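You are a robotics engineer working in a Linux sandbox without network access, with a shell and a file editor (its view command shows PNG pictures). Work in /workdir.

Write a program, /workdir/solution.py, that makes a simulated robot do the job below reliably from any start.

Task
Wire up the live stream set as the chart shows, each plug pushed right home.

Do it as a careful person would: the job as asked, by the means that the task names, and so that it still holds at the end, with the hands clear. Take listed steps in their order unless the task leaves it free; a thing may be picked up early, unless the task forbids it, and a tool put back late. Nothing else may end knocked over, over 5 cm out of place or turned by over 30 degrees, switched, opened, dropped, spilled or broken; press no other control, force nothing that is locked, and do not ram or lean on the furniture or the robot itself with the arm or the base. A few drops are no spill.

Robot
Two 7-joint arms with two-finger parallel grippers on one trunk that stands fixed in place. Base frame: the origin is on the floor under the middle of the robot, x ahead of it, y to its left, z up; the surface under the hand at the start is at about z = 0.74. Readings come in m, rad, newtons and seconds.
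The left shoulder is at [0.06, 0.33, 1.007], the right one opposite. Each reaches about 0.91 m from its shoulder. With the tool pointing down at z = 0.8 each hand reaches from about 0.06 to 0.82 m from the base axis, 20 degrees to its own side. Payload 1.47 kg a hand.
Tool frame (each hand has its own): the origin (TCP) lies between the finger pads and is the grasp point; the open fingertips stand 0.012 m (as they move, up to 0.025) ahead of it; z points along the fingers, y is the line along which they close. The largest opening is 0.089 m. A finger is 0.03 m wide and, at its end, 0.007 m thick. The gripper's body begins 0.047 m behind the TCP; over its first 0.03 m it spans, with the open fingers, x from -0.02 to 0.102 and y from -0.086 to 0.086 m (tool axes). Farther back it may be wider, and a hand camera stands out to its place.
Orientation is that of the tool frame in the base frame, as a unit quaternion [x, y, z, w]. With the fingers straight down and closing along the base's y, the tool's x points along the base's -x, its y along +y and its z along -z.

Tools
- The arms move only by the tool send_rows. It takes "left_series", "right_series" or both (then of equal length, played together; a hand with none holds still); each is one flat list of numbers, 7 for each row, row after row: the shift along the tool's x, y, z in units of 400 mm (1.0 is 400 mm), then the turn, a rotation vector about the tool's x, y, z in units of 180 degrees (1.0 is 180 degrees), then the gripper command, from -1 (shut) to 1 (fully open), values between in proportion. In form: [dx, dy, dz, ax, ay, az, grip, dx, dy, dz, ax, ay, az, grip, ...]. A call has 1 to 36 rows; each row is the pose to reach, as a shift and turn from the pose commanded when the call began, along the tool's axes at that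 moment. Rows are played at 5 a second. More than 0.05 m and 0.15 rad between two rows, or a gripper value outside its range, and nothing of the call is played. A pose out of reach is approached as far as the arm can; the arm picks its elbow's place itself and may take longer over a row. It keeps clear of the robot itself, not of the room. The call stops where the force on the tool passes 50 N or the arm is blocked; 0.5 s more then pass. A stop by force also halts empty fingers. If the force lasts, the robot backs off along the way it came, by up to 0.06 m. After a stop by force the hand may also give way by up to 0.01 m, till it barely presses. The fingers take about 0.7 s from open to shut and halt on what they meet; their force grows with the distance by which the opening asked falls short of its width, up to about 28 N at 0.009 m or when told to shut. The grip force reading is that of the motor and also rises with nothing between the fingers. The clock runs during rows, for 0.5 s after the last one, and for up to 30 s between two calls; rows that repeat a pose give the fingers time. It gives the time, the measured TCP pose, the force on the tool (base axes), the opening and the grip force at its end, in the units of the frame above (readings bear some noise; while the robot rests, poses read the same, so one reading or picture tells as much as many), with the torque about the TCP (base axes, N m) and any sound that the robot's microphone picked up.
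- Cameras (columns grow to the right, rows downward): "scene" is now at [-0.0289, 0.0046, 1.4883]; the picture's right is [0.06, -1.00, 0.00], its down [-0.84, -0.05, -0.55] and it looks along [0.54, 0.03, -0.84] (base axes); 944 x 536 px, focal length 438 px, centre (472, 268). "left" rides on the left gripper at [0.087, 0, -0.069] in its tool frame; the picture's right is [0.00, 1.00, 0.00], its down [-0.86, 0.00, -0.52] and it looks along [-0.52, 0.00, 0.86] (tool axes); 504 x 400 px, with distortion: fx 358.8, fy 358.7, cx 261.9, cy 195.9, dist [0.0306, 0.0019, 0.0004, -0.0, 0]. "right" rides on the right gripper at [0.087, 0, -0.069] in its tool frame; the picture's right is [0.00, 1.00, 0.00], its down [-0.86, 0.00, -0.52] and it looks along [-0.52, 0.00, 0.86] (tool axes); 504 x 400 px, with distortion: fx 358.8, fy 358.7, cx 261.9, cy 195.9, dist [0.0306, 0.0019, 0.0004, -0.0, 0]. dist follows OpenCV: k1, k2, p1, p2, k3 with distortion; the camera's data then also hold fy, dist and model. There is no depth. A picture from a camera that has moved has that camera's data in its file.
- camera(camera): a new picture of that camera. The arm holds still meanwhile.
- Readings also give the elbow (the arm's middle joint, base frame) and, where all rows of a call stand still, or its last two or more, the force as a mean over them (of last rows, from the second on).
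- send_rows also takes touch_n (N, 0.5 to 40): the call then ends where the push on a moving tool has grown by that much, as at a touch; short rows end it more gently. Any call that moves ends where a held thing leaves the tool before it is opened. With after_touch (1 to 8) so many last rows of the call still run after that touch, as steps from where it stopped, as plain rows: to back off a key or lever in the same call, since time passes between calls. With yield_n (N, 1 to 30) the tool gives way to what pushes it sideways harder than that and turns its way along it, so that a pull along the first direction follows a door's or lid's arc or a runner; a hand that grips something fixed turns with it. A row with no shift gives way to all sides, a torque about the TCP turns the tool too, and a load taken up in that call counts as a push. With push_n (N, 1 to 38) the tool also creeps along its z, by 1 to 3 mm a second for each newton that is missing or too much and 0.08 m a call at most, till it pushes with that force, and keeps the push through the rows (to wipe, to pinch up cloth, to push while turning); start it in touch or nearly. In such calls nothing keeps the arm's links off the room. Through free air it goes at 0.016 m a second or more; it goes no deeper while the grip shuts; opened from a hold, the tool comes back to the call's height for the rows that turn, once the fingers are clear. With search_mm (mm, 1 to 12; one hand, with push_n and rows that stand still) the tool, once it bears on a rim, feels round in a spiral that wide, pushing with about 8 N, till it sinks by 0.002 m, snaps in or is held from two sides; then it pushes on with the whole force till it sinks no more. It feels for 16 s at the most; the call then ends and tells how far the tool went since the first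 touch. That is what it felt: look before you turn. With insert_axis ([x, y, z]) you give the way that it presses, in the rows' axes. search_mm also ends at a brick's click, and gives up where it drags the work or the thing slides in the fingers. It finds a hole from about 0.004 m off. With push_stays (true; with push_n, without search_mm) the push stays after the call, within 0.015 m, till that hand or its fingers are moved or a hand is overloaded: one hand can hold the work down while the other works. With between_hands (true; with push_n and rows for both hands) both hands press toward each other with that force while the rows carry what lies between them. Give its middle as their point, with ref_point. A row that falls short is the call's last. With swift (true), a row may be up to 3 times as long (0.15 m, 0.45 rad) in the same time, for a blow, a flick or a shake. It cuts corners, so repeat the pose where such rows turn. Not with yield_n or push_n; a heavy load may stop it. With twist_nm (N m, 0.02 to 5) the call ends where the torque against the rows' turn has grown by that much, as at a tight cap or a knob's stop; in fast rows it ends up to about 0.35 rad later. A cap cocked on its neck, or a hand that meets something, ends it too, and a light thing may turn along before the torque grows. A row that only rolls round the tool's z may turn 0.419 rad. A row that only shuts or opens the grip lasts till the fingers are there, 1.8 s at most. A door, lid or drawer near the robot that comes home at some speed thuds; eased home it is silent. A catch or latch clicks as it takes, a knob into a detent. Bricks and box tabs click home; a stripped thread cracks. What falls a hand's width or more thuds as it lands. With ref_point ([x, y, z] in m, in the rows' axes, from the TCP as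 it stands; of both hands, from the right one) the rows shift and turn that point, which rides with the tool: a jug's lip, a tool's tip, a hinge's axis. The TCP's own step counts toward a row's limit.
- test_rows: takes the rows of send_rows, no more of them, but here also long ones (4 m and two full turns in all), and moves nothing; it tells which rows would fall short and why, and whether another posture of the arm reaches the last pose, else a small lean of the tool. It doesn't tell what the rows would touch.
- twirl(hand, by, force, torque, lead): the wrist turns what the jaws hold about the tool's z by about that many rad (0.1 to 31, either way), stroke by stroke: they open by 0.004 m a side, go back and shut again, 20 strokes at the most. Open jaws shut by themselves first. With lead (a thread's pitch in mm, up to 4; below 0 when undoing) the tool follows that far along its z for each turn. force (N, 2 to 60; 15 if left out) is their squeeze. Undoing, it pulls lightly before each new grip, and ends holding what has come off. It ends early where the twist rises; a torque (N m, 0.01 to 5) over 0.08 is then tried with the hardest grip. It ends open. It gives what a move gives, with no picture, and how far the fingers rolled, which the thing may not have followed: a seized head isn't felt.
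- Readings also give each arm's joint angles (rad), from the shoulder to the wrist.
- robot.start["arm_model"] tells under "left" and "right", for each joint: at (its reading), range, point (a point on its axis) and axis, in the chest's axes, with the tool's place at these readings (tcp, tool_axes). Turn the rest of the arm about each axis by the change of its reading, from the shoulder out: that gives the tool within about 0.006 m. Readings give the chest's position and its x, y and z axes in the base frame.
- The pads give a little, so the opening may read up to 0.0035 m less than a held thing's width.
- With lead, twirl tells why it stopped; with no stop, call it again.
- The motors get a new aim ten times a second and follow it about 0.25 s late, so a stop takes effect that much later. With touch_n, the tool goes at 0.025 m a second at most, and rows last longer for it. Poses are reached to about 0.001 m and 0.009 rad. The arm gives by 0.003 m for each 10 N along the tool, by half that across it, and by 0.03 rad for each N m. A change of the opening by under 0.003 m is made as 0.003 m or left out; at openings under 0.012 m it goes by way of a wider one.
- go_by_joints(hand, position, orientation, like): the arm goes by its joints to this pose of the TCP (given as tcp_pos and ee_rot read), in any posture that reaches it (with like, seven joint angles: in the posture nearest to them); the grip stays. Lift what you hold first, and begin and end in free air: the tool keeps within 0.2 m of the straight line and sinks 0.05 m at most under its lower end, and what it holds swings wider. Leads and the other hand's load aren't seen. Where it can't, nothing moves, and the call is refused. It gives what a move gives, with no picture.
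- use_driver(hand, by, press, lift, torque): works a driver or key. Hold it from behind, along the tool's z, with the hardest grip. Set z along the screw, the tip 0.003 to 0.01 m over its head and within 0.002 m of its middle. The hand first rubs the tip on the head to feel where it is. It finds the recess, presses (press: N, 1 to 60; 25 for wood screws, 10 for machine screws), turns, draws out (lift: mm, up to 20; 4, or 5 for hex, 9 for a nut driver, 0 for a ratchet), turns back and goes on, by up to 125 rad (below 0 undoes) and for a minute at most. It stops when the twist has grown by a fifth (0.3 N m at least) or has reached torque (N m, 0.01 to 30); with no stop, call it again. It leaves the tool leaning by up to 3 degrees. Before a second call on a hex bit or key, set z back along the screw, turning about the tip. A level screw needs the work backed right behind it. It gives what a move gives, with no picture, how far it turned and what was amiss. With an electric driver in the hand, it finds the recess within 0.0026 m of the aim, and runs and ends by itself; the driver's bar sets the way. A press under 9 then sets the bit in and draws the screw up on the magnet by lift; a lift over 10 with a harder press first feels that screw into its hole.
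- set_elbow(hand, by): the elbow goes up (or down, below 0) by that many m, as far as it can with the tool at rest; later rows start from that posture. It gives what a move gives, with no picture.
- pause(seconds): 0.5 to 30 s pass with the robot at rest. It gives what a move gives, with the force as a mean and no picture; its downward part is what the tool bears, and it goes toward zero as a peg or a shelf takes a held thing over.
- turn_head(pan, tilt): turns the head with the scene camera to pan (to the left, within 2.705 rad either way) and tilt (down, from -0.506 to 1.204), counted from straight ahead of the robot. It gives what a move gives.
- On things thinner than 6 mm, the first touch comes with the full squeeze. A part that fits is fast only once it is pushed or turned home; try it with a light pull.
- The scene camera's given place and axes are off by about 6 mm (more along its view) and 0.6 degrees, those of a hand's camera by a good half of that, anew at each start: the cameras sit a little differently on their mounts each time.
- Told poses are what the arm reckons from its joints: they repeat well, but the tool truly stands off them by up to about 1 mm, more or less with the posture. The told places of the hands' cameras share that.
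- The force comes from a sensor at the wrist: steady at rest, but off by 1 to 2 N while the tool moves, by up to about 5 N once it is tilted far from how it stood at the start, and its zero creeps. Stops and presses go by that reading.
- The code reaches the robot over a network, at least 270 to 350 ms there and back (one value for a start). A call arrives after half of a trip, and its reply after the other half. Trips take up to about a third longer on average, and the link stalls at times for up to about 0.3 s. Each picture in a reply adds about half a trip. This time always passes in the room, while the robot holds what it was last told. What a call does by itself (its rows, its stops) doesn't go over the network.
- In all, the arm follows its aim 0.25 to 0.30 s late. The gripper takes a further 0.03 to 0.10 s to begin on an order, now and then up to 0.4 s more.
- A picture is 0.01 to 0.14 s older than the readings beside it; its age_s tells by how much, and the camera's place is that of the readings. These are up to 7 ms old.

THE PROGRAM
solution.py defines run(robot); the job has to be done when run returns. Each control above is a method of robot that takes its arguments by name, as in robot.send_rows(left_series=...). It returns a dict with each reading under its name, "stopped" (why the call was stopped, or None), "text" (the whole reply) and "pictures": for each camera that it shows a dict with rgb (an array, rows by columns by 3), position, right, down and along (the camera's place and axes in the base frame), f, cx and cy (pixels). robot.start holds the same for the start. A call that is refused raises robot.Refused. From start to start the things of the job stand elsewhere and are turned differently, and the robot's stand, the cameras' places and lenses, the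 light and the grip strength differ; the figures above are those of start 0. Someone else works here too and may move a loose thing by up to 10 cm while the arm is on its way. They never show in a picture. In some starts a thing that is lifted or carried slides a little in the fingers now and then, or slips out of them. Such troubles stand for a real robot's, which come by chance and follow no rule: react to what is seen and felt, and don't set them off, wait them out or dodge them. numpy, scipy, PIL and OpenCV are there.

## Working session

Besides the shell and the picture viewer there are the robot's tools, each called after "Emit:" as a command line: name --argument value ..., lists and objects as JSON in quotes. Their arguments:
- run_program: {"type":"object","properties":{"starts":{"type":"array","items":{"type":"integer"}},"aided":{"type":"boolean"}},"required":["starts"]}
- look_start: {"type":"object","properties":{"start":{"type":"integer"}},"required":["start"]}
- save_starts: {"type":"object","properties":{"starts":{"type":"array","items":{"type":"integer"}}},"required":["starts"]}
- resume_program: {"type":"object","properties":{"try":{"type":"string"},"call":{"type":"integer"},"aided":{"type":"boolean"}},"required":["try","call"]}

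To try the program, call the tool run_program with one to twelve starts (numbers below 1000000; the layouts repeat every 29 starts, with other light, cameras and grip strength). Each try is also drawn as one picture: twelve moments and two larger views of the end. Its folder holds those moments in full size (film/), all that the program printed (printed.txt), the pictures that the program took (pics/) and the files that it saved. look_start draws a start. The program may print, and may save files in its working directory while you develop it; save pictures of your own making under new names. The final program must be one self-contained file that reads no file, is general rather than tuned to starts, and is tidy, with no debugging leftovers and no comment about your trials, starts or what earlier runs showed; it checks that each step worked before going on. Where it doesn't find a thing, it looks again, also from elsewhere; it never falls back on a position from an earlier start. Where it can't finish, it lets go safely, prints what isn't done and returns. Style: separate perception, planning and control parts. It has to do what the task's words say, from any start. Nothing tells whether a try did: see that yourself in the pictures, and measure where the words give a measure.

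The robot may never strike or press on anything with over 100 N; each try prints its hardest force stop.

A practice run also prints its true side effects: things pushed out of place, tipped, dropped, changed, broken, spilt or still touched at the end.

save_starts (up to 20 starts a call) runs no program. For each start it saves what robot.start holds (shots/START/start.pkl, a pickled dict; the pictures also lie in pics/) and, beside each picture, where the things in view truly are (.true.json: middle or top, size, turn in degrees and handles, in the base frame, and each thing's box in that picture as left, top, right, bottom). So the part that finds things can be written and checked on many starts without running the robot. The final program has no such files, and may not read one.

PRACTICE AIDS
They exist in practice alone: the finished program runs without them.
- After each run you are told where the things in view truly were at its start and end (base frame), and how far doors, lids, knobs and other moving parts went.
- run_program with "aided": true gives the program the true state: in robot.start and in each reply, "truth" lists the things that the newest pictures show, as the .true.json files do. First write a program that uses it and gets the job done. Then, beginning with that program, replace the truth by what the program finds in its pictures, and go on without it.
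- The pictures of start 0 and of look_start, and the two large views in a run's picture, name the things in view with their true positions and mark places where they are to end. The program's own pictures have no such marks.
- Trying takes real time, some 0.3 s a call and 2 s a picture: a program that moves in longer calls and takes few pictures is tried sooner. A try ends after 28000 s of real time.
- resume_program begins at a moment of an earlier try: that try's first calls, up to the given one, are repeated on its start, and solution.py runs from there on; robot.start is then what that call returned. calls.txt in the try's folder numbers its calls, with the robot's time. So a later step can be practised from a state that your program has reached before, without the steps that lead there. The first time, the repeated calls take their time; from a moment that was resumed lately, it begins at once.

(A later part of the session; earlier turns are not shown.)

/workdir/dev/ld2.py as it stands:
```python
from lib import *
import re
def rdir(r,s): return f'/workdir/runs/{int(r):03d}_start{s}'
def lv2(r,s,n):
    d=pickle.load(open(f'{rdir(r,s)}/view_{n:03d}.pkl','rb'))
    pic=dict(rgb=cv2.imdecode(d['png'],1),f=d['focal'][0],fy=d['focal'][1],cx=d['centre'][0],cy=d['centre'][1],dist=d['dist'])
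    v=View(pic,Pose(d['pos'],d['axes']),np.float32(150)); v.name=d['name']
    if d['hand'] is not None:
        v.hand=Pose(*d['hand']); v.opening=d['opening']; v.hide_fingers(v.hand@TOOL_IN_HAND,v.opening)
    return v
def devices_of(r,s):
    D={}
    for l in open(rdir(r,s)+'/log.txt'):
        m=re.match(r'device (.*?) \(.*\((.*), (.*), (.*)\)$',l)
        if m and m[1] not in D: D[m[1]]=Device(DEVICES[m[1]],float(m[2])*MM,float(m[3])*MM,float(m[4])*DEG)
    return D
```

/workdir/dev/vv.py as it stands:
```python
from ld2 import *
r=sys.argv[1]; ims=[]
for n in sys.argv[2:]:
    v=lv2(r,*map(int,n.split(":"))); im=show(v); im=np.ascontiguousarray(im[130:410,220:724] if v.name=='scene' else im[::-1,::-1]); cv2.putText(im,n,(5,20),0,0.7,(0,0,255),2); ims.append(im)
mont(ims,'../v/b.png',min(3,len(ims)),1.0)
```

```bash
cd /workdir; sed -n 125,270p runs/026_start127/log.txt | grep -v "view \|  creep\|gap fit\|held" | sed 's/^      //; s/ J \[[^]]*\]//' | cut -c1-200
```

```text
  grasp purple lead to microphone OUT left firm cost 1.0 open 25.0 angles [15.9, 0.0, -0.0] hold [20.0, 0.0, -19.0] place None
. l 126.5 [498.1, 437.2, 791.6] [15.7, -0.1, 0.1] err [-0.3, -0.6, 0.1] 0.2 F [-0.1, 0.1, -0.0] w 24.8 
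. l 128.7 [498.3, 437.8, 766.0] [15.7, -0.1, 0.1] err [0.1, -0.1, -0.5] 0.2 F [-0.2, -0.0, 0.0] w 24.8 
. l 130.4 [498.2, 438.1, 766.0] [15.7, -0.1, -0.4] err [0.1, 0.2, -0.5] 0.4 F [0.0, 0.0, 0.0] w 14.8 
  width 14.8 z -0.5
. l 133.4 [538.6, 504.4, 846.5] [9.4, -0.2, -0.0] err [-0.3, 0.7, -0.5] 0.3 F [-0.1, 0.1, -0.2] w 14.8 
  sight (616.3, 465.5, 9.1) (616.0, 465.6, 9.8)
. l 136.7 [561.0, 455.9, 792.5] [9.6, 0.4, -0.1] err [0.4, -0.3, -0.0] 0.4 F [-0.2, 0.0, -0.4] w 14.8 
. l 139.5 [579.9, 459.1, 792.7] [9.8, 0.0, -0.1] err [-16.4, -0.3, 0.2] 0.1 F [3.9, -0.7, -2.1] w 14.8 [('stopped', "stopped in row 8 (left hand): the force on the tool changed by as much as was asked
  touch [0.0, 0.0] depth 13.6 at [-16.4, -0.4, 0.2]
. l 145.2 [585.7, 460.1, 792.4] [9.9, 0.1, -0.1] err [-4.5, 1.0, 0.2] 0.2 F [-8.5, 0.3, 3.1] w 14.8 
  watch creep False (617.3, 465.7, 9.3) felt 11.9 seen 11.4 snap False
  DOWN
. l 151.5 [587.8, 460.7, 791.7] [10.0, 0.6, 0.0] err [-5.3, 1.2, 1.2] 0.6 F [-11.6, 1.3, 6.3] w 14.8 
  watch creep False (617.6, 466.2, 9.1) felt 10.3 seen 10.3 snap False
. l 157.7 [589.3, 460.8, 791.3] [10.0, 0.6, -0.1] err [-5.4, 0.1, 1.4] 0.6 F [-11.8, 0.2, 6.5] w 14.8 
  watch creep False (619.3, 466.2, 9.4) felt 10.4 seen 11.0 snap False
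. l 164.2 [591.6, 461.1, 791.0] [10.0, 0.6, -0.1] err [-4.9, 0.1, 1.7] 0.6 F [-9.9, 0.1, 4.3] w 14.8 
  watch creep False (620.8, 466.3, 9.8) felt 9.6 seen 10.5 snap False
. l 166.1 [591.6, 461.1, 791.1] [9.9, 0.7, 0.1] err [-0.0, -0.0, 0.1] 0.2 F [2.7, -1.2, -1.2] w 14.8 
swung right [476.1, 1.1, 900.0] [-0.8, 1.1, 0.0] [ 0.351  0.286  0.351  1.895 -0.117  0.981 -1.604]
test left [608.3, 473.0, 788.7] [9.5, 0.6, -31.3] every row is in reach
test left [608.8, 470.0, 790.1] [9.6, 0.7, -19.9] every row is in reach
test left [609.5, 465.9, 791.0] [9.8, 0.7, -5.5] every row is in reach
. r 173.9 [299.9, -501.3, 979.0] [-65.1, 0.2, 0.0] err [1.1, -0.6, -1.0] 0.2 F [0.1, 0.0, -0.1] w 88.8 
. l 179.6 [593.3, 460.8, 790.5] [10.4, 1.1, -0.2] err [-6.1, 0.9, 2.4] 0.7 F [-10.6, 0.5, 8.0] w 14.8 
  watch creep False (622.0, 465.9, 10.1) felt 10.2 seen 10.7 snap False
. l 185.9 [596.6, 460.8, 790.3] [10.4, 1.2, -0.1] err [-5.2, 0.0, 2.3] 0.7 F [-10.6, -0.4, 7.2] w 14.8 
  watch creep False (624.9, 466.3, 10.3) felt 9.9 seen 11.4 snap False
. l 192.2 [599.9, 461.3, 789.5] [10.3, 1.0, -0.1] err [-5.5, 0.5, 1.9] 0.6 F [-10.7, 0.7, 7.3] w 14.8 
  watch creep False (628.1, 466.8, 10.4) felt 9.7 seen 11.5 snap False
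. l 194.1 [599.8, 461.4, 789.5] [10.3, 1.0, -0.1] err [-0.1, 0.1, -0.0] 0.0 F [5.8, -0.7, -1.3] w 14.8 
. l 196.6 [599.8, 461.4, 789.7] [10.3, 1.3, -0.1] err [-0.1, 0.1, 0.2] 0.2 F [-0.2, 0.0, -0.2] w 26.5 
. l 198.0 [597.7, 461.2, 847.0] [10.3, 0.9, -0.1] err [-2.2, 0.3, -0.0] 0.1 F [-0.1, 0.2, -0.5] w 26.5 
. l 200.1 [599.0, 462.1, 847.6] [10.3, 0.3, 0.3] err [0.6, 0.6, 0.6] 0.4 F [0.1, -0.0, -0.4] w 88.8 
inspect purple lead to microphone OUT (628.1, 466.8, 10.4) (627.5, 466.6, 10.4)
test left [615.0, 468.3, 793.6] [10.4, 0.0, -11.2] every row is in reach
. l 203.5 [597.0, 460.1, 818.9] [10.3, -0.1, -0.4] err [-0.0, -0.9, -0.1] 0.4 F [0.1, -0.0, -0.4] w 26.7 
. l 205.8 [596.7, 462.1, 793.3] [10.8, -0.1, 0.2] err [0.1, 1.1, -0.7] 0.5 F [-0.1, -0.1, -0.3] w 26.7 
. l 207.4 [596.7, 461.2, 793.7] [10.6, -0.1, 0.1] err [-0.1, 0.2, -0.3] 0.2 F [-0.7, -2.4, 0.0] w 14.8 
  width 14.8 z -0.3
. l 213.6 [601.3, 461.7, 793.5] [10.8, 0.5, 0.3] err [-3.8, 2.1, -0.6] 0.7 F [-11.1, 0.1, 2.7] w 14.8 
  watch creep [3.0, 1.6] (630.5, 468.2, 10.4) felt 10.1 seen 10.0 snap False
  DOWN
. l 219.9 [603.6, 461.6, 792.8] [10.9, 0.5, 0.0] err [-3.3, 1.6, 0.4] 0.7 F [-9.6, -0.1, 5.9] w 14.8 
  watch creep False (633.7, 467.6, 10.7) felt 10.8 seen 10.4 snap False
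. l 221.7 [603.7, 461.6, 792.9] [10.9, 0.6, -0.1] err [0.1, -0.0, 0.1] 0.2 F [-0.0, -2.6, -0.1] w 14.8 
swung right [477.5, -1.6, 900.3] [0.6, -1.6, 0.3] [ 0.302  0.291  0.4    1.895 -0.134  0.983 -1.59 ]
test left [620.0, 474.7, 790.3] [10.6, 0.6, -31.4] every row is in reach
test left [620.6, 471.4, 791.9] [10.7, 0.6, -20.0] every row is in reach
test left [621.5, 466.8, 792.8] [10.8, 0.6, -5.6] every row is in reach
. r 231.0 [302.6, -498.8, 978.8] [-64.5, 0.3, 0.2] err [0.0, 2.9, -1.2] 0.6 F [0.4, -0.2, 0.2] w 88.8 
. l 236.7 [607.2, 461.5, 792.6] [11.6, 0.8, 0.1] err [-2.9, 1.7, 2.4] 0.8 F [-10.8, -0.1, 7.1] w 14.8 
  watch creep False None felt 7.1 seen 7.3 snap False
. l 243.0 [610.4, 462.0, 792.1] [11.5, 0.9, 0.1] err [-3.7, 1.9, 2.3] 0.7 F [-12.6, -0.4, 7.8] w 14.8 
  watch creep False None felt 3.9 seen 5.1 snap False
. l 249.2 [613.4, 462.4, 791.6] [11.5, 0.8, 0.2] err [-3.0, 2.2, 1.9] 0.7 F [-11.3, -0.3, 6.9] w 14.8 
  watch creep False None felt 0.8 seen 2.2 snap False
. l 255.6 [616.2, 462.5, 791.0] [11.5, 0.9, 0.3] err [-3.2, 2.1, 1.8] 0.8 F [-10.1, 0.4, 6.3] w 14.8 
  watch creep False None felt -1.9 seen -0.1 snap False
. l 261.8 [618.4, 462.9, 791.1] [11.5, 0.7, 0.2] err [-2.1, 1.8, 2.5] 0.6 F [-8.6, -0.7, 7.3] w 14.8 
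  watch creep False None felt -4.2 seen -1.3 snap False
. l 268.0 [620.5, 463.1, 790.7] [11.5, 0.7, 0.1] err [-1.8, 2.4, 2.5] 0.6 F [-10.3, 0.4, 8.4] w 14.8 
  watch creep False None felt -6.3 seen -2.9 snap False
. l 270.2 [620.5, 463.1, 790.8] [11.6, 0.8, 0.2] err [-0.0, 0.0, 0.1] 0.2 F [-0.1, -2.2, 0.1] w 14.8 
. l 271.9 [620.2, 464.1, 790.8] [11.5, 0.2, 0.0] err [-0.1, 1.0, 0.1] 0.5 F [-0.2, 0.0, -0.5] w 26.5 
. l 273.4 [619.8, 463.9, 847.0] [11.6, 0.2, 0.0] err [-0.5, 0.9, -0.0] 0.5 F [-0.1, -0.1, -0.4] w 26.5 
. l 275.4 [604.6, 461.8, 847.2] [10.9, 0.3, 0.3] err [0.4, -0.3, 0.2] 0.5 F [-0.2, -0.2, -0.5] w 88.8 
inspect purple lead to microphone OUT (633.7, 467.6, 10.7) (648.3, 468.7, 11.6)
test left [635.7, 470.1, 793.6] [11.6, 0.0, -11.2] every row is in reach
. l 278.7 [622.7, 463.5, 818.9] [11.4, -0.1, 0.1] err [0.4, 0.0, -0.1] 0.3 F [-0.2, 0.1, -0.3] w 26.7 
. l 281.0 [622.3, 462.9, 793.9] [11.4, -0.1, 0.1] err [-0.1, -0.5, -0.1] 0.3 F [-0.2, 0.0, -0.4] w 26.7 
. l 282.9 [622.4, 463.2, 794.2] [11.9, -0.1, -0.4] err [0.0, -0.2, 0.2] 0.5 F [-0.1, 0.6, -0.3] w 14.8 
  width 14.8 z 0.2
. l 289.1 [626.4, 463.4, 794.2] [11.7, 0.7, -0.2] err [-4.6, -1.1, 0.2] 0.7 F [-11.3, 0.2, 4.4] w 14.8 
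  watch creep [2.7, 0.6] (650.9, 469.3, 11.6) felt 5.5 seen 9.4 snap False
  DOWN
. l 295.3 [628.8, 463.5, 793.6] [11.9, 0.8, -0.6] err [-4.0, -1.5, 0.9] 1.0 F [-9.9, -0.1, 5.0] w 14.8 
  watch creep [5.5, -2.1] (653.8, 466.6, 11.6) felt 5.4 seen 9.5 snap False
. l 297.2 [628.8, 463.4, 793.7] [12.2, 1.0, -0.5] err [-0.0, -0.1, 0.1] 0.4 F [-0.2, 0.2, 0.2] w 14.8 
swung right [476.9, 1.5, 899.5] [0.0, 1.5, -0.5] [ 0.326  0.295  0.382  1.888 -0.138  0.986 -1.587]
test left [644.0, 476.7, 789.9] [11.6, 1.1, -31.8] every row is in reach
test left [644.7, 473.4, 791.9] [11.8, 1.1, -20.4] every row is in reach
```

```bash
cd /workdir; sed -n 838,905p runs/026_start127/log.txt | sed 's/^      //; s/ J \[[^]]*\]//' | cut -c1-220
```

```text
. l 900.5 [601.9, 212.4, 793.7] [8.1, 0.5, -0.1] err [-1.9, 0.4, -0.6] 0.1 F [-0.1, 0.0, -0.5] w 23.7 
. l 901.9 [601.6, 212.0, 846.4] [8.1, 0.5, -0.1] err [-2.2, 0.0, -0.6] 0.1 F [-0.1, 0.1, -0.5] w 23.7 
. l 906.2 [300.0, 498.8, 982.2] [65.0, 0.1, 0.3] err [-1.1, -0.5, 2.2] 0.3 F [0.3, -0.1, -0.5] w 88.8 
view 138 scene
  changed microphone 0.0
  changed mixer 0.0
  changed charger 0.0
  changed phone dock 0.0
  changed ring light 0.0
  loose green [(0.55, 'mini jack', [516.0, 46.0], -30.3)]
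  rank green lead to phone dock AUDIO buried 0.00 hemmed 1.00 fence 0.0
NEXT green lead to phone dock AUDIO
. r 911.9 [477.8, 46.3, 860.1] [0.0, 0.0, 0.0] err [-0.2, 0.3, -0.9] 0.0 F [0.9, -0.4, 0.0] w 88.8 
view 139 right
. r 914.4 [546.6, 90.9, 850.6] [-0.1, 0.0, 0.0] err [-0.4, -0.1, -0.4] 0.1 F [0.9, -0.4, -0.2] w 88.8 
view 140 right
. r 917.0 [547.3, 1.8, 851.7] [0.0, 0.0, 0.0] err [0.3, 0.8, 0.7] 0.0 F [1.0, -0.5, 0.0] w 88.8 
view 141 right
  measure mini jack 0.59 [-0.1, 0.0, 0.2] [-0.0, 2.6, 0.3]
  examined ('mini jack', [512.1, 47.9, 746.0], -32.2, 'rough off', [3.9, -1.9, -0.0])
test right [547.3, -60.1, 768.0] [3.5, 0.0, 0.0] every row is in reach
  grasp green lead to phone dock AUDIO right LOOSE cost 7.1 open 17.0 angles [-34.0, 0.0, 0.0] hold [56.2, 0.0, -19.0] place [603.4, -56.7, 746.0]
. r 921.9 [475.2, 69.6, 790.3] [-33.8, -0.1, -0.2] err [-0.2, -1.2, -0.2] 0.3 F [1.2, 0.2, 0.1] w 16.8 
. r 924.1 [476.7, 70.7, 765.4] [-33.8, -0.1, -0.2] err [0.4, 0.6, -0.1] 0.3 F [1.0, 0.4, -0.1] w 16.8 
. r 925.8 [476.6, 70.8, 765.3] [-34.0, 0.1, -0.0] err [0.3, 0.6, -0.2] 0.1 F [0.9, 0.4, -0.4] w 3.2 
  width 3.2 z -0.2
. r 929.5 [548.3, -59.9, 782.6] [3.4, -0.2, 0.1] err [1.0, 0.1, -0.4] 0.3 F [0.6, -0.0, 0.2] w 3.2 
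. r 931.2 [547.3, -59.9, 768.7] [3.4, -0.2, 0.2] err [0.0, 0.2, 0.7] 0.3 F [1.0, 0.5, 0.4] w 3.2 
. r 933.1 [546.8, -59.9, 768.3] [3.4, 0.3, 0.2] err [-0.5, 0.2, 0.3] 0.4 F [0.7, 1.7, 0.8] w 20.0 
. r 934.7 [547.0, -60.2, 847.2] [3.6, 0.3, 0.2] err [-0.3, -0.1, 0.2] 0.4 F [1.0, 2.2, -1.4] w 20.0 
SETBACK ['green lead to phone dock AUDIO'] the plug had to be laid out first
. r 936.6 [546.7, -58.8, 847.0] [3.8, 0.0, -0.2] err [-0.2, 1.4, -0.2] 0.3 F [1.1, 3.2, -1.6] w 88.8 
. r 947.1 [359.7, -61.4, 996.8] [3.6, -0.1, 0.2] err [-0.4, -1.2, -0.4] 0.3 F [0.9, -0.4, -0.1] w 88.8 
. r 950.9 [298.9, -501.4, 979.0] [-65.2, -0.1, 0.1] err [0.8, -1.6, -1.0] 0.2 F [0.7, 0.8, -0.0] w 88.8 
view 142 scene
  changed microphone 0.0
  changed mixer 0.0
  changed charger 0.21
. l 955.6 [501.8, 83.0, 856.8] [1.5, 0.1, 0.2] err [1.4, 0.5, -0.2] 0.3 F [0.1, 0.4, -0.3] w 88.8 
view 143 left
device charger (610.4, 85.5, 3.2) (607.2, 58.3, 15.1)
  changed phone dock 0.0
  changed ring light 0.0
  loose green [(0.43, 'mini jack', [600.0, -72.0], -43.2)]
. l 960.2 [398.3, 400.5, 968.5] [0.3, -0.2, -0.2] err [-1.7, 0.5, -1.5] 0.5 F [-0.0, 0.0, -0.4] w 88.8 
view 144 left
  loose green [(0.53, 'mini jack', [566.0, 186.0], -179.6), (0.53, 'mini jack', [544.0, 180.0], 30.0)]
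. l 963.9 [399.1, 139.0, 969.8] [-0.1, -0.2, 0.0] err [-0.9, -1.0, -0.2] 0.3 F [0.1, 0.2, -0.4] w 88.8 
view 145 left
  loose green [(0.54, 'mini jack', [454.0, 112.0], 89.6), (0.54, 'mini jack', [596.0, -72.0], -39.9)]
. l 968.2 [299.8, 500.9, 981.3] [64.8, 0.1, 0.1] err [0.7, 0.6, 1.3] 0.2 F [0.0, -0.1, -0.3] w 88.8 
. r 971.7 [400.1, -139.4, 970.3] [0.0, 0.1, 0.2] err [0.1, 0.6, 0.3] 0.3 F [0.9, -0.5, 0.2] w 88.8 
view 146 right
  loose green [(0.69, 'mini jack', [598.0, -70.0], -50.6), (0.54, 'mini jack', [472.0, 54.0], 140.5)]
  rank green lead to phone dock AUDIO buried 0.00 hemmed 1.00 fence 0.0
NEXT green lead to phone dock AUDIO
. r 975.3 [560.1, -70.0, 861.7] [-0.1, -0.1, 0.1] err [0.1, -0.0, 0.7] 0.2 F [1.1, -0.4, -0.0] w 88.8 
view 147 right
. r 978.0 [629.7, -26.8, 850.8] [-0.1, -0.0, -0.3] err [-0.3, 0.2, -0.2] 0.4 F [0.9, -0.5, -0.2] w 88.8 
view 148 right
. r 980.6 [595.6, -117.7, 850.8] [0.1, -0.0, 0.1] err [0.6, -0.7, -0.2] 0.2 F [1.0, -0.3, -0.3] w 88.8 
view 149 right
  measure mini jack 0.71 [-1.3, -0.5, 2.6] [-0.0, 17.0, 8.4]
  examined ('mini jack', [595.7, -71.1, 748.6], -38.0, 'rough off', [2.3, 1.1, -2.6])
test right [662.0, -49.3, 793.0] [3.5, 0.0, -11.2] every row is in reach
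  grasp green lead to phone dock AUDIO right firm cost 3.0 open 27.5 angles [-28.0, 16.9, 0.0] hold [23.0, 0.0, -19.3] place None
. r 985.1 [599.9, -71.5, 794.2] [-27.7, 16.8, 0.3] err [-0.3, 0.1, 0.4] 0.3 F [1.4, -0.0, 0.3] w 27.6 
. r 987.4 [593.9, -68.3, 769.7] [-27.9, 16.9, -0.5] err [0.3, 0.1, 0.0] 0.6 F [1.3, 0.1, 0.3] w 27.6 
```

```bash
cd /workdir/dev; python3 vv.py 26 127:138 127:142 127:139 127:143 127:145 127:146
```

```text
(no output)
```

View /workdir/v/b.png

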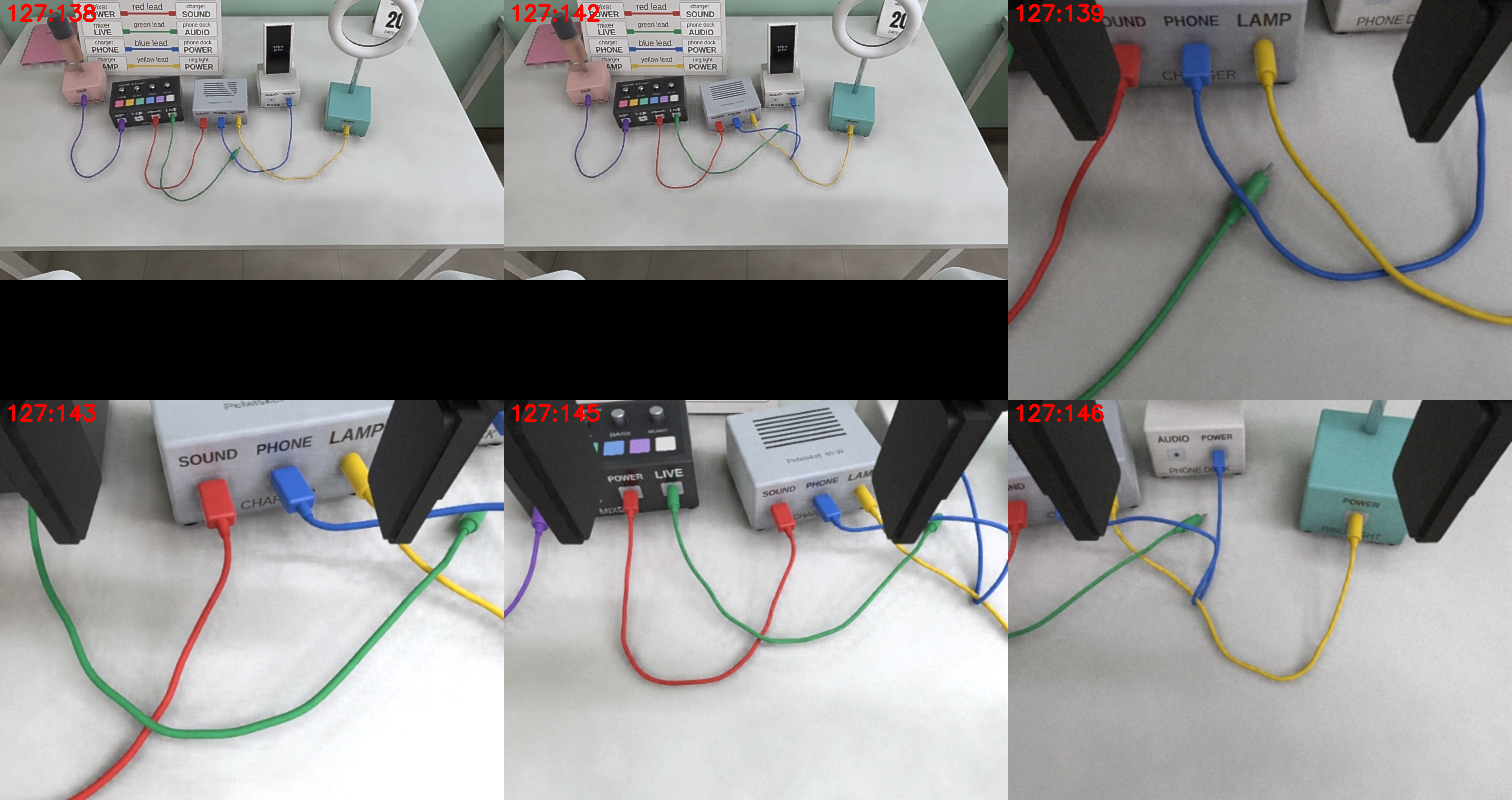

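```bash
cd /workdir; cat dev/x4.py; sed -n 325,400p runs/026_start127/log.txt | grep -v "view \|  creep\|gap fit\|held\|test " | sed 's/^      //; s/ J \[[^]]*\]//' | cut -c1-170
```

```text
def _push(self, arm, link, grasp, force, advance, swings, rocking):
    down = DOWN[0]
    load = arm.shift_for(force * self.seat(link).axes[:, 0] - down * UP)
    poses = stroke(link.kind, arm.aim @ grasp.hold, load, advance, swings, rocking)
    if arm.play([grasp.hand_at(pose) for pose in poses]):
        raise Setback("the push was stopped")
DOWN = [0.0]
Job.push = _push
def _work_home(self, arm, link, grasp, earlier):
    reference = earlier, self.devices[link.device]
    DOWN[0] = 0.0
    gap = self.work_in(arm, link, grasp, reference, Effort((7.0,), 1.0, -1 * MM), self.felt_gap(arm, link, grasp))
    if link in self.felt_home or not has_entered(link.kind, gap):
        return gap
    trace("  DOWN")
    DOWN[0] = 12.0
    gap = self.work_in(arm, link, grasp, reference, Effort((11.0, 14.0, 17.0, 20.0), 1.0, 6 * MM), gap)
    DOWN[0] = 0.0
    return gap
Job.work_home = _work_home
def run(robot):
    job = Job(robot)
    job.prepare()
    for link in (CHART[3], CHART[2], CHART[5], CHART[6], CHART[9]):
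        for _ in range(3):
            if link not in job.gaps:
                job.step([link])
    job.stand_clear()
    print([str(l) for l in job.gaps if l not in job.felt_home])
  watch creep False None felt -2.0 seen 1.5 snap False
. l 375.4 [657.8, 464.6, 794.0] [11.9, 0.7, 0.1] err [-3.6, -1.7, -1.9] 0.7 F [-8.2, -0.8, -0.1] w 14.8 
  watch creep False None felt -5.5 seen None snap False
  DOWN
. l 381.7 [660.5, 464.9, 793.6] [12.1, 0.8, -0.0] err [-2.9, -1.2, 0.3] 0.8 F [-8.1, -0.6, 2.5] w 14.8 
  watch creep False None felt -8.2 seen None snap False
. l 383.5 [660.5, 465.0, 793.6] [11.9, 0.9, 0.1] err [0.0, 0.1, 0.0] 0.2 F [1.4, -0.4, -0.5] w 14.8 
swung right [476.2, 1.5, 898.9] [-0.7, 1.5, -1.1] [ 0.328  0.297  0.379  1.888 -0.131  0.988 -1.593]
. r 391.2 [300.6, -501.7, 978.5] [-65.0, 0.2, 0.3] err [1.8, -0.2, -1.5] 0.3 F [0.2, 0.0, -0.1] w 88.8 
. l 396.8 [664.7, 464.6, 793.1] [12.4, 1.4, 0.0] err [-2.0, -0.7, 2.2] 0.7 F [-9.6, 0.8, 5.7] w 14.8 
  watch creep False None felt -12.0 seen None snap False
. l 398.7 [664.7, 464.7, 793.2] [12.4, 1.6, 0.1] err [0.0, 0.1, 0.1] 0.2 F [-0.4, 0.4, 0.1] w 14.8 
. l 400.4 [664.7, 464.7, 793.2] [12.3, 1.6, 0.1] err [0.0, 0.1, 0.1] 0.3 F [-0.3, 0.2, -0.3] w 26.5 
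. l 401.9 [664.5, 464.7, 846.7] [12.4, 1.6, 0.1] err [-0.2, 0.1, -0.3] 0.2 F [0.1, 0.1, -0.9] w 26.5 
. l 403.9 [642.5, 464.5, 847.0] [11.9, -0.0, 0.2] err [0.8, -0.4, 0.0] 0.3 F [0.0, 0.1, -0.4] w 88.3 
inspect purple lead to microphone OUT (671.0, 471.0, 12.1) (689.8, 470.2, 12.5)
. l 407.4 [663.9, 464.4, 819.4] [12.5, 0.2, -0.3] err [-0.1, -0.0, 0.4] 0.4 F [-0.2, 0.3, -0.4] w 26.5 
. l 409.7 [663.5, 464.7, 793.2] [12.5, -0.4, 0.1] err [-0.4, 0.4, -0.8] 0.4 F [-0.1, 0.2, -0.2] w 26.5 
. l 411.4 [663.6, 464.6, 793.5] [12.5, -0.5, 0.1] err [-0.3, 0.2, -0.5] 0.5 F [-0.2, 0.2, 0.0] w 14.8 
  width 14.8 z -0.5
. l 417.5 [668.4, 464.8, 793.9] [12.5, 0.2, 0.1] err [-4.2, -0.6, -0.2] 0.3 F [-12.0, 0.8, 4.3] w 14.8 
  watch creep [4.2, 1.8] (694.0, 472.0, 12.5) felt 6.6 seen 10.0 snap False
  DOWN
. l 423.8 [671.1, 465.7, 793.6] [12.7, -0.1, -0.1] err [-2.9, -0.8, 0.8] 0.3 F [-8.6, -0.2, 4.3] w 14.8 
  watch creep False (695.1, 470.8, 12.9) felt 4.4 seen 8.6 snap False
. l 430.0 [674.2, 466.2, 793.6] [12.7, 0.0, -0.1] err [-3.0, -0.6, 2.1] 0.2 F [-10.1, 0.2, 5.8] w 14.8 
  watch creep False None felt 1.3 seen 5.0 snap False
. l 436.2 [678.5, 467.1, 793.7] [12.6, 0.1, 0.0] err [-3.5, -0.7, 3.0] 0.1 F [-13.2, 0.4, 8.1] w 14.8 [('heard', 'snap')]
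. l 438.8 [679.0, 467.1, 793.5] [12.7, 0.1, 0.1] err [-3.0, -1.0, 2.9] 0.3 F [-11.3, 0.1, 7.7] w 14.8 
  watch creep False (695.5, 470.9, 12.9) felt -3.0 seen 1.1 snap True
. l 440.6 [678.9, 467.2, 793.5] [12.7, -0.1, 0.2] err [-0.1, 0.1, -0.0] 0.3 F [1.1, -0.1, -0.1] w 14.8 
. l 442.3 [678.9, 467.2, 793.5] [12.7, -0.1, 0.2] err [-0.1, 0.1, -0.0] 0.3 F [-0.1, 0.1, -0.4] w 26.5 
. l 443.7 [678.3, 466.8, 846.6] [12.7, -0.1, 0.2] err [-0.7, -0.1, -0.4] 0.3 F [-0.2, 0.1, -0.3] w 26.5 
. l 447.6 [300.0, 499.6, 979.2] [65.3, -0.2, 0.0] err [-0.4, -0.2, -0.8] 0.3 F [0.0, -0.1, -0.1] w 88.8 
swung left [300.0, 499.6, 980.1] [0.0, 0.0, 0.9] [-0.051 -0.717 -0.463  2.553 -0.316  1.258 -2.316]
  changed microphone 0.33
. l 455.5 [585.5, 458.9, 854.3] [6.4, 0.1, -0.3] err [-0.6, 0.3, -2.7] 0.4 F [-0.1, 0.1, -0.2] w 88.8 
device microphone (695.5, 470.9, 12.9) (693.5, 470.7, 12.8)
  changed mixer 0.0
  changed charger 0.0
  changed phone dock 0.0
  changed ring light 0.0
  loose blue [(0.86, 'USB-A', [474.0, 96.0], 10.2), (0.83, 'USB-C', [478.0, -8.0], 9.4)]
  loose green [(0.83, 'mini jack', [458.0, 144.0], 9.6), (0.76, 'mini jack', [508.0, 44.0], 19.4)]
  loose red [(0.84, 'USB-A', [554.0, 148.0], 1.2), (0.83, 'USB-C', [556.0, 256.0], 2.1)]
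  loose yellow [(0.83, 'barrel', [420.0, -146.0], 8.4), (0.82, 'barrel', [434.0, -252.0], 8.4), (0.5, 'barrel', [260.0, -260.0], -50.0)]
```

```bash
cd /workdir; grep -n -i "lean" runs/02[3-6]_start*/log.txt | sed 's/ J \[[^]]*\]//' | cut -c1-330 | head -30; ls runs/026_start125 | grep -v view_ | head -30
```

```text
runs/023_start32/log.txt:614:      . r 624.2 [641.7, -224.4, 791.9] [9.0, 0.8, 26.2] err [-2.1, 1.7, -0.9] 0.4 F [-0.5, 1.1, -2.5] w 12.0 [('the right wrist leant on something, up to 14 N', '')]
runs/023_start32/log.txt:626:      . r 651.5 [644.0, -223.1, 791.5] [9.3, 1.6, 26.3] err [-7.0, 1.4, -0.8] 1.2 F [-10.8, -0.9, 3.2] w 12.0 [('the right wrist leant on something, up to 11 N', '')]
runs/023_start32/log.txt:631:      . r 657.7 [646.7, -222.5, 791.2] [9.5, 1.9, 26.3] err [-8.1, 3.2, -3.1] 1.6 F [-13.6, 1.8, 1.6] w 12.0 [('the right wrist leant on something, up to 15 N', '')]
runs/023_start32/log.txt:636:      . r 663.9 [653.1, -221.9, 791.3] [9.5, 1.7, 26.2] err [-6.2, 2.4, -3.5] 1.4 F [-7.8, 0.6, -2.1] w 12.0 [('the right wrist leant on something, up to 14 N', '')]
runs/023_start45/log.txt:649:      . r 693.8 [709.2, -65.8, 791.6] [6.9, 1.2, 25.9] err [-8.9, 3.1, -2.6] 1.1 F [-12.7, 2.0, 0.7] w 11.7 [('the right wrist leant on something, up to 4 N', ''), ('heard', 'snap')]
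runs/023_start57/log.txt:700:      . r 756.8 [732.9, -205.8, 792.2] [5.0, 0.8, 26.1] err [-2.7, 3.0, -1.3] 0.3 F [-0.3, 0.2, -4.3] w 11.9 [('the right wrist leant on something, up to 8 N', '')]
runs/023_start57/log.txt:732:      . r 825.9 [735.5, -205.5, 792.4] [5.2, 1.2, 26.0] err [-5.1, 3.8, -1.6] 0.4 F [-4.4, 2.4, -1.1] w 11.6 [('the right wrist leant on something, up to 15 N', '')]
runs/023_start57/log.txt:737:      . r 832.2 [742.7, -204.8, 792.5] [5.2, 1.6, 25.8] err [-4.8, 2.9, -0.9] 0.9 F [-8.2, 1.3, 1.4] w 11.9 [('the right wrist leant on something, up to 17 N', '')]
runs/023_start57/log.txt:781:      . r 906.1 [750.7, -198.8, 791.7] [1.8, 1.0, 25.4] err [-3.5, 2.6, -1.0] 0.6 F [-9.9, 0.6, 1.6] w 11.6 [('the right wrist leant on something, up to 5 N', '')]
runs/026_start125/log.txt:458:      . r 505.8 [674.8, -186.4, 795.8] [-0.9, 0.6, 0.2] err [-5.2, 1.6, 2.9] 0.2 F [-16.7, -1.4, 10.3] w 14.0 [('the right forearm leant on something, up to 7 N', '')]
runs/026_start127/log.txt:522:      . r 579.3 [663.9, -100.6, 795.5] [4.4, 0.3, 0.4] err [-4.4, 1.5, 3.1] 0.4 F [-14.2, -1.3, 9.2] w 14.0 [('the right forearm leant on something, up to 6 N', '')]
calls.txt
film
film.png
grasp_014.pkl
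grasp_024.pkl
grasp_035.pkl
grasp_044.pkl
grasp_058.pkl
grasp_066.pkl
grasp_077.pkl
grasp_087.pkl
grasp_095.pkl
grasp_104.pkl
log.txt
pics
printed.txt
solution.py
```

```bash
cd /workdir; sed -n 415,470p runs/026_start125/log.txt | grep -v "view \|  creep\|gap fit\|held" | sed 's/^      //' | cut -c1-240; grep -n "^device" runs/026_start125/log.txt | head; grep -n "^device" runs/026_start127/log.txt | head -5; sed -n 505,525p runs/026_start127/log.txt | grep "\. r" | cut -c1-240; ls runs/026_start125/film
```

```text
. r 454.5 [491.7, -247.4, 859.8] [0.2, 0.0, 0.0] err [-0.3, 0.6, -1.2] 0.2 F [-0.1, -0.4, -0.1] w 88.7 J [0.1, 0.1, 0.1, 2.3, -0.0, 0.8, -3.0] 
. r 457.3 [554.2, -184.3, 851.3] [-0.3, 0.1, -0.1] err [0.2, -0.3, 0.3] 0.4 F [0.0, -0.3, 0.2] w 88.7 J [0.2, 0.3, 0.1, 2.0, -0.0, 0.8, -2.8] 
. r 460.1 [554.2, -274.1, 850.8] [0.2, 0.1, -0.2] err [0.2, -0.1, -0.2] 0.3 F [0.2, 0.1, 0.1] w 88.7 J [0.1, 0.2, 0.0, 2.1, -0.0, 0.8, -3.0] 
  measure USB-A 0.47 [1.0, 0.6, -2.0] [-39.5, 3.3, 3.4]
  measure USB-C 0.67 [-0.0, -0.0, 0.2] [2.1, 0.1, 0.0]
  examined ('USB-C', [522.5, -229.8, 744.8], -21.6, 'rough off', [7.5, -18.2, -0.0])
test right [678.9, -186.4, 794.3] [-1.3, -3.4, 0.0] every row is in reach
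  grasp blue lead to phone dock POWER right firm cost 1.0 open 24.0 angles [-21.6, 0.0, -0.0] hold [20.0, 0.0, -21.7] place None
. r 464.7 [516.8, -227.1, 792.1] [-21.4, 0.0, 0.2] err [0.0, 0.4, 0.6] 0.3 F [-0.0, 0.1, 0.1] w 23.9 J [0.2, 0.3, 0.1, 2.2, -0.0, 0.6, -2.5] 
. r 467.0 [516.9, -227.4, 766.0] [-22.0, 0.0, 0.2] err [0.2, 0.1, -0.5] 0.4 F [-0.0, -0.2, 0.2] w 23.9 J [0.2, 0.3, 0.1, 2.3, -0.0, 0.5, -2.5] 
. r 468.7 [516.8, -226.9, 766.2] [-21.9, -0.1, 0.2] err [-0.0, 0.6, -0.3] 0.4 F [0.2, -0.3, 0.2] w 14.0 J [0.2, 0.3, 0.1, 2.3, -0.0, 0.5, -2.5] 
  width 14.0 z -0.3
. r 472.0 [574.6, -236.1, 846.9] [-1.3, -0.2, -0.1] err [0.3, -0.8, -0.1] 0.4 F [-0.3, 0.1, -0.1] w 14.0 J [0.1, 0.3, 0.1, 2.0, -0.0, 0.8, -2.9] 
  sight (692.7, -162.8, -1.3) (692.4, -162.6, -1.3)
. r 475.8 [659.0, -184.7, 795.5] [-0.9, -0.1, -0.1] err [-0.2, 0.8, 0.1] 0.2 F [0.0, -0.3, 0.1] w 14.0 J [0.1, 0.7, 0.1, 1.6, -0.1, 0.9, -2.8] 
. r 478.4 [667.6, -185.5, 795.9] [-0.9, 0.6, 0.5] err [-3.6, 0.2, 0.5] 0.7 F [0.1, -0.5, -0.1] w 14.0 J [0.2, 0.7, 0.1, 1.5, -0.1, 0.9, -2.9] [('stopped', "stopped in row 4 (right hand): the force on the tool changed by as much as was asked
  touch [0.0, 0.0] depth 2.2 at [-3.8, 0.4, 0.3]
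. r 484.1 [669.4, -186.0, 795.8] [-1.1, 0.6, 0.3] err [-4.1, 0.7, -0.1] 0.3 F [-9.6, -0.5, 4.6] w 14.0 J [0.2, 0.7, 0.1, 1.5, -0.1, 0.9, -2.8] 
  watch creep [-0.1, -0.1] (692.3, -162.7, -1.3) felt 1.9 seen 2.0 snap False
. r 490.4 [670.9, -186.0, 795.8] [-1.1, 0.8, 0.2] err [-4.9, 0.8, -1.4] 0.4 F [-10.7, -0.2, 3.2] w 14.0 J [0.1, 0.7, 0.1, 1.5, -0.1, 0.9, -2.8] 
  watch creep [0.7, -0.3] (693.1, -162.9, -1.3) felt 1.3 seen 1.1 snap False
. r 496.8 [672.5, -186.1, 796.0] [-0.9, 1.0, 0.2] err [-4.2, 0.5, -2.2] 0.5 F [-8.7, -0.1, 1.4] w 14.0 J [0.2, 0.7, 0.1, 1.5, -0.1, 0.9, -2.9] 
  watch creep [0.9, -0.4] (693.3, -163.0, -1.3) felt -0.0 seen -0.1 snap False
  DOWN
. r 503.2 [674.8, -186.4, 795.9] [-0.9, 0.8, 0.2] err [-3.8, 0.5, 0.9] 0.3 F [-9.9, -1.4, 5.1] w 14.0 J [0.2, 0.8, 0.1, 1.5, -0.1, 0.9, -2.9] [('heard', 'snap')]
. r 505.8 [674.8, -186.4, 795.8] [-0.9, 0.6, 0.2] err [-5.2, 1.6, 2.9] 0.2 F [-16.7, -1.4, 10.3] w 14.0 J [0.2, 0.8, 0.1, 1.5, -0.1, 0.9, -2.9] [('the right forearm leant on something, up to 7 N', '')]
  watch creep [1.1, -0.5] (693.5, -163.1, -1.3) felt -2.3 seen -2.2 snap True
. r 507.9 [674.6, -186.5, 795.7] [-0.8, 0.1, 0.3] err [-0.2, -0.1, -0.1] 0.5 F [0.6, 1.5, -0.1] w 14.0 J [0.2, 0.7, 0.1, 1.5, -0.1, 0.9, -2.9] 
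. r 509.7 [674.9, -187.6, 795.5] [-1.0, 0.1, 0.1] err [0.1, -1.2, -0.3] 0.5 F [0.2, -0.3, -0.2] w 25.9 J [0.2, 0.7, 0.1, 1.5, -0.1, 0.9, -2.9] 
. r 511.2 [674.8, -187.1, 846.0] [-1.0, 0.1, 0.1] err [0.0, -0.7, -1.0] 0.5 F [0.3, -0.4, -0.3] w 25.9 J [0.1, 0.7, 0.1, 1.4, -0.1, 1.0, -2.9] 
. r 515.8 [299.5, -499.6, 981.5] [-65.1, 0.1, -0.2] err [-0.6, -0.3, 1.5] 0.3 F [0.4, 0.3, -0.2] w 88.7 J [-0.3, -0.7, -0.3, 2.6, -0.2, 1.2, -2.5] 
  changed microphone 0.0
  changed mixer 0.0
  changed charger 0.0
14:device microphone (635.4, 360.0, 0.0) (629.8, 375.5, -2.2)
17:device mixer (619.7, 134.8, -10.0) None
20:device mixer (619.7, 134.8, -10.0) None
23:device mixer (619.7, 134.8, -10.0) None
27:device charger (603.2, -24.6, -10.0) (596.3, -7.9, -5.2)
30:device phone dock (702.5, -180.6, 0.0) (692.7, -162.8, -1.3)
33:device ring light (597.8, -366.2, 0.0) (589.0, -345.1, 0.1)
40:device mixer (610.8, 197.6, -10.0) (617.8, 192.3, -5.5)
14:device microphone (626.0, 467.3, 10.0) (616.3, 465.5, 9.1)
17:device mixer (623.7, 278.9, 10.0) (612.4, 280.0, 8.6)
20:device charger (620.0, 82.5, 0.0) (608.7, 84.4, 2.8)
25:device phone dock (690.1, -78.9, 0.0) (677.6, -75.2, 3.7)
28:device ring light (587.7, -252.3, -10.0) (576.9, -247.5, -9.7)
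      . r 558.1 [657.6, -100.7, 796.3] [4.5, 0.7, 0.4] err [-4.3, 1.2, -1.8] 0.7 F [-8.2, 0.2, 2.1] w 14.0 J [0.2, 0.8, 0.2, 1.4, -0.2, 1.0, -2.8] 
      . r 564.4 [659.1, -100.6, 796.7] [4.4, 1.0, 0.2] err [-4.6, 1.2, -2.2] 0.8 F [-8.5, -0.2, 0.8] w 14.0 J [0.2, 0.8, 0.2, 1.4, -0.2, 1.0, -2.8] 
      . r 570.6 [662.1, -100.6, 795.6] [4.4, 0.5, 0.1] err [-3.3, 1.2, -0.1] 0.3 F [-8.0, 0.4, 3.4] w 14.0 J [0.2, 0.8, 0.2, 1.4, -0.2, 1.0, -2.8] 
      . r 576.8 [663.9, -100.6, 795.6] [4.5, 0.6, 0.3] err [-4.7, 1.3, 2.3] 0.5 F [-13.2, -0.7, 8.2] w 14.0 J [0.2, 0.8, 0.2, 1.4, -0.2, 1.0, -2.8] [('heard', 'snap')]
      . r 579.3 [663.9, -100.6, 795.5] [4.4, 0.3, 0.4] err [-4.4, 1.5, 3.1] 0.4 F [-14.2, -1.3, 9.2] w 14.0 J [0.2, 0.8, 0.2, 1.4, -0.2, 1.0, -2.8] [('the right forearm leant on something, up to 6 N', '')]
00_0s.png
01_33s.png
02_76s.png
03_124s.png
04_172s.png
05_238s.png
06_328s.png
07_449s.png
08_544s.png
09_626s.png
10_717s.png
11_777s.png
```

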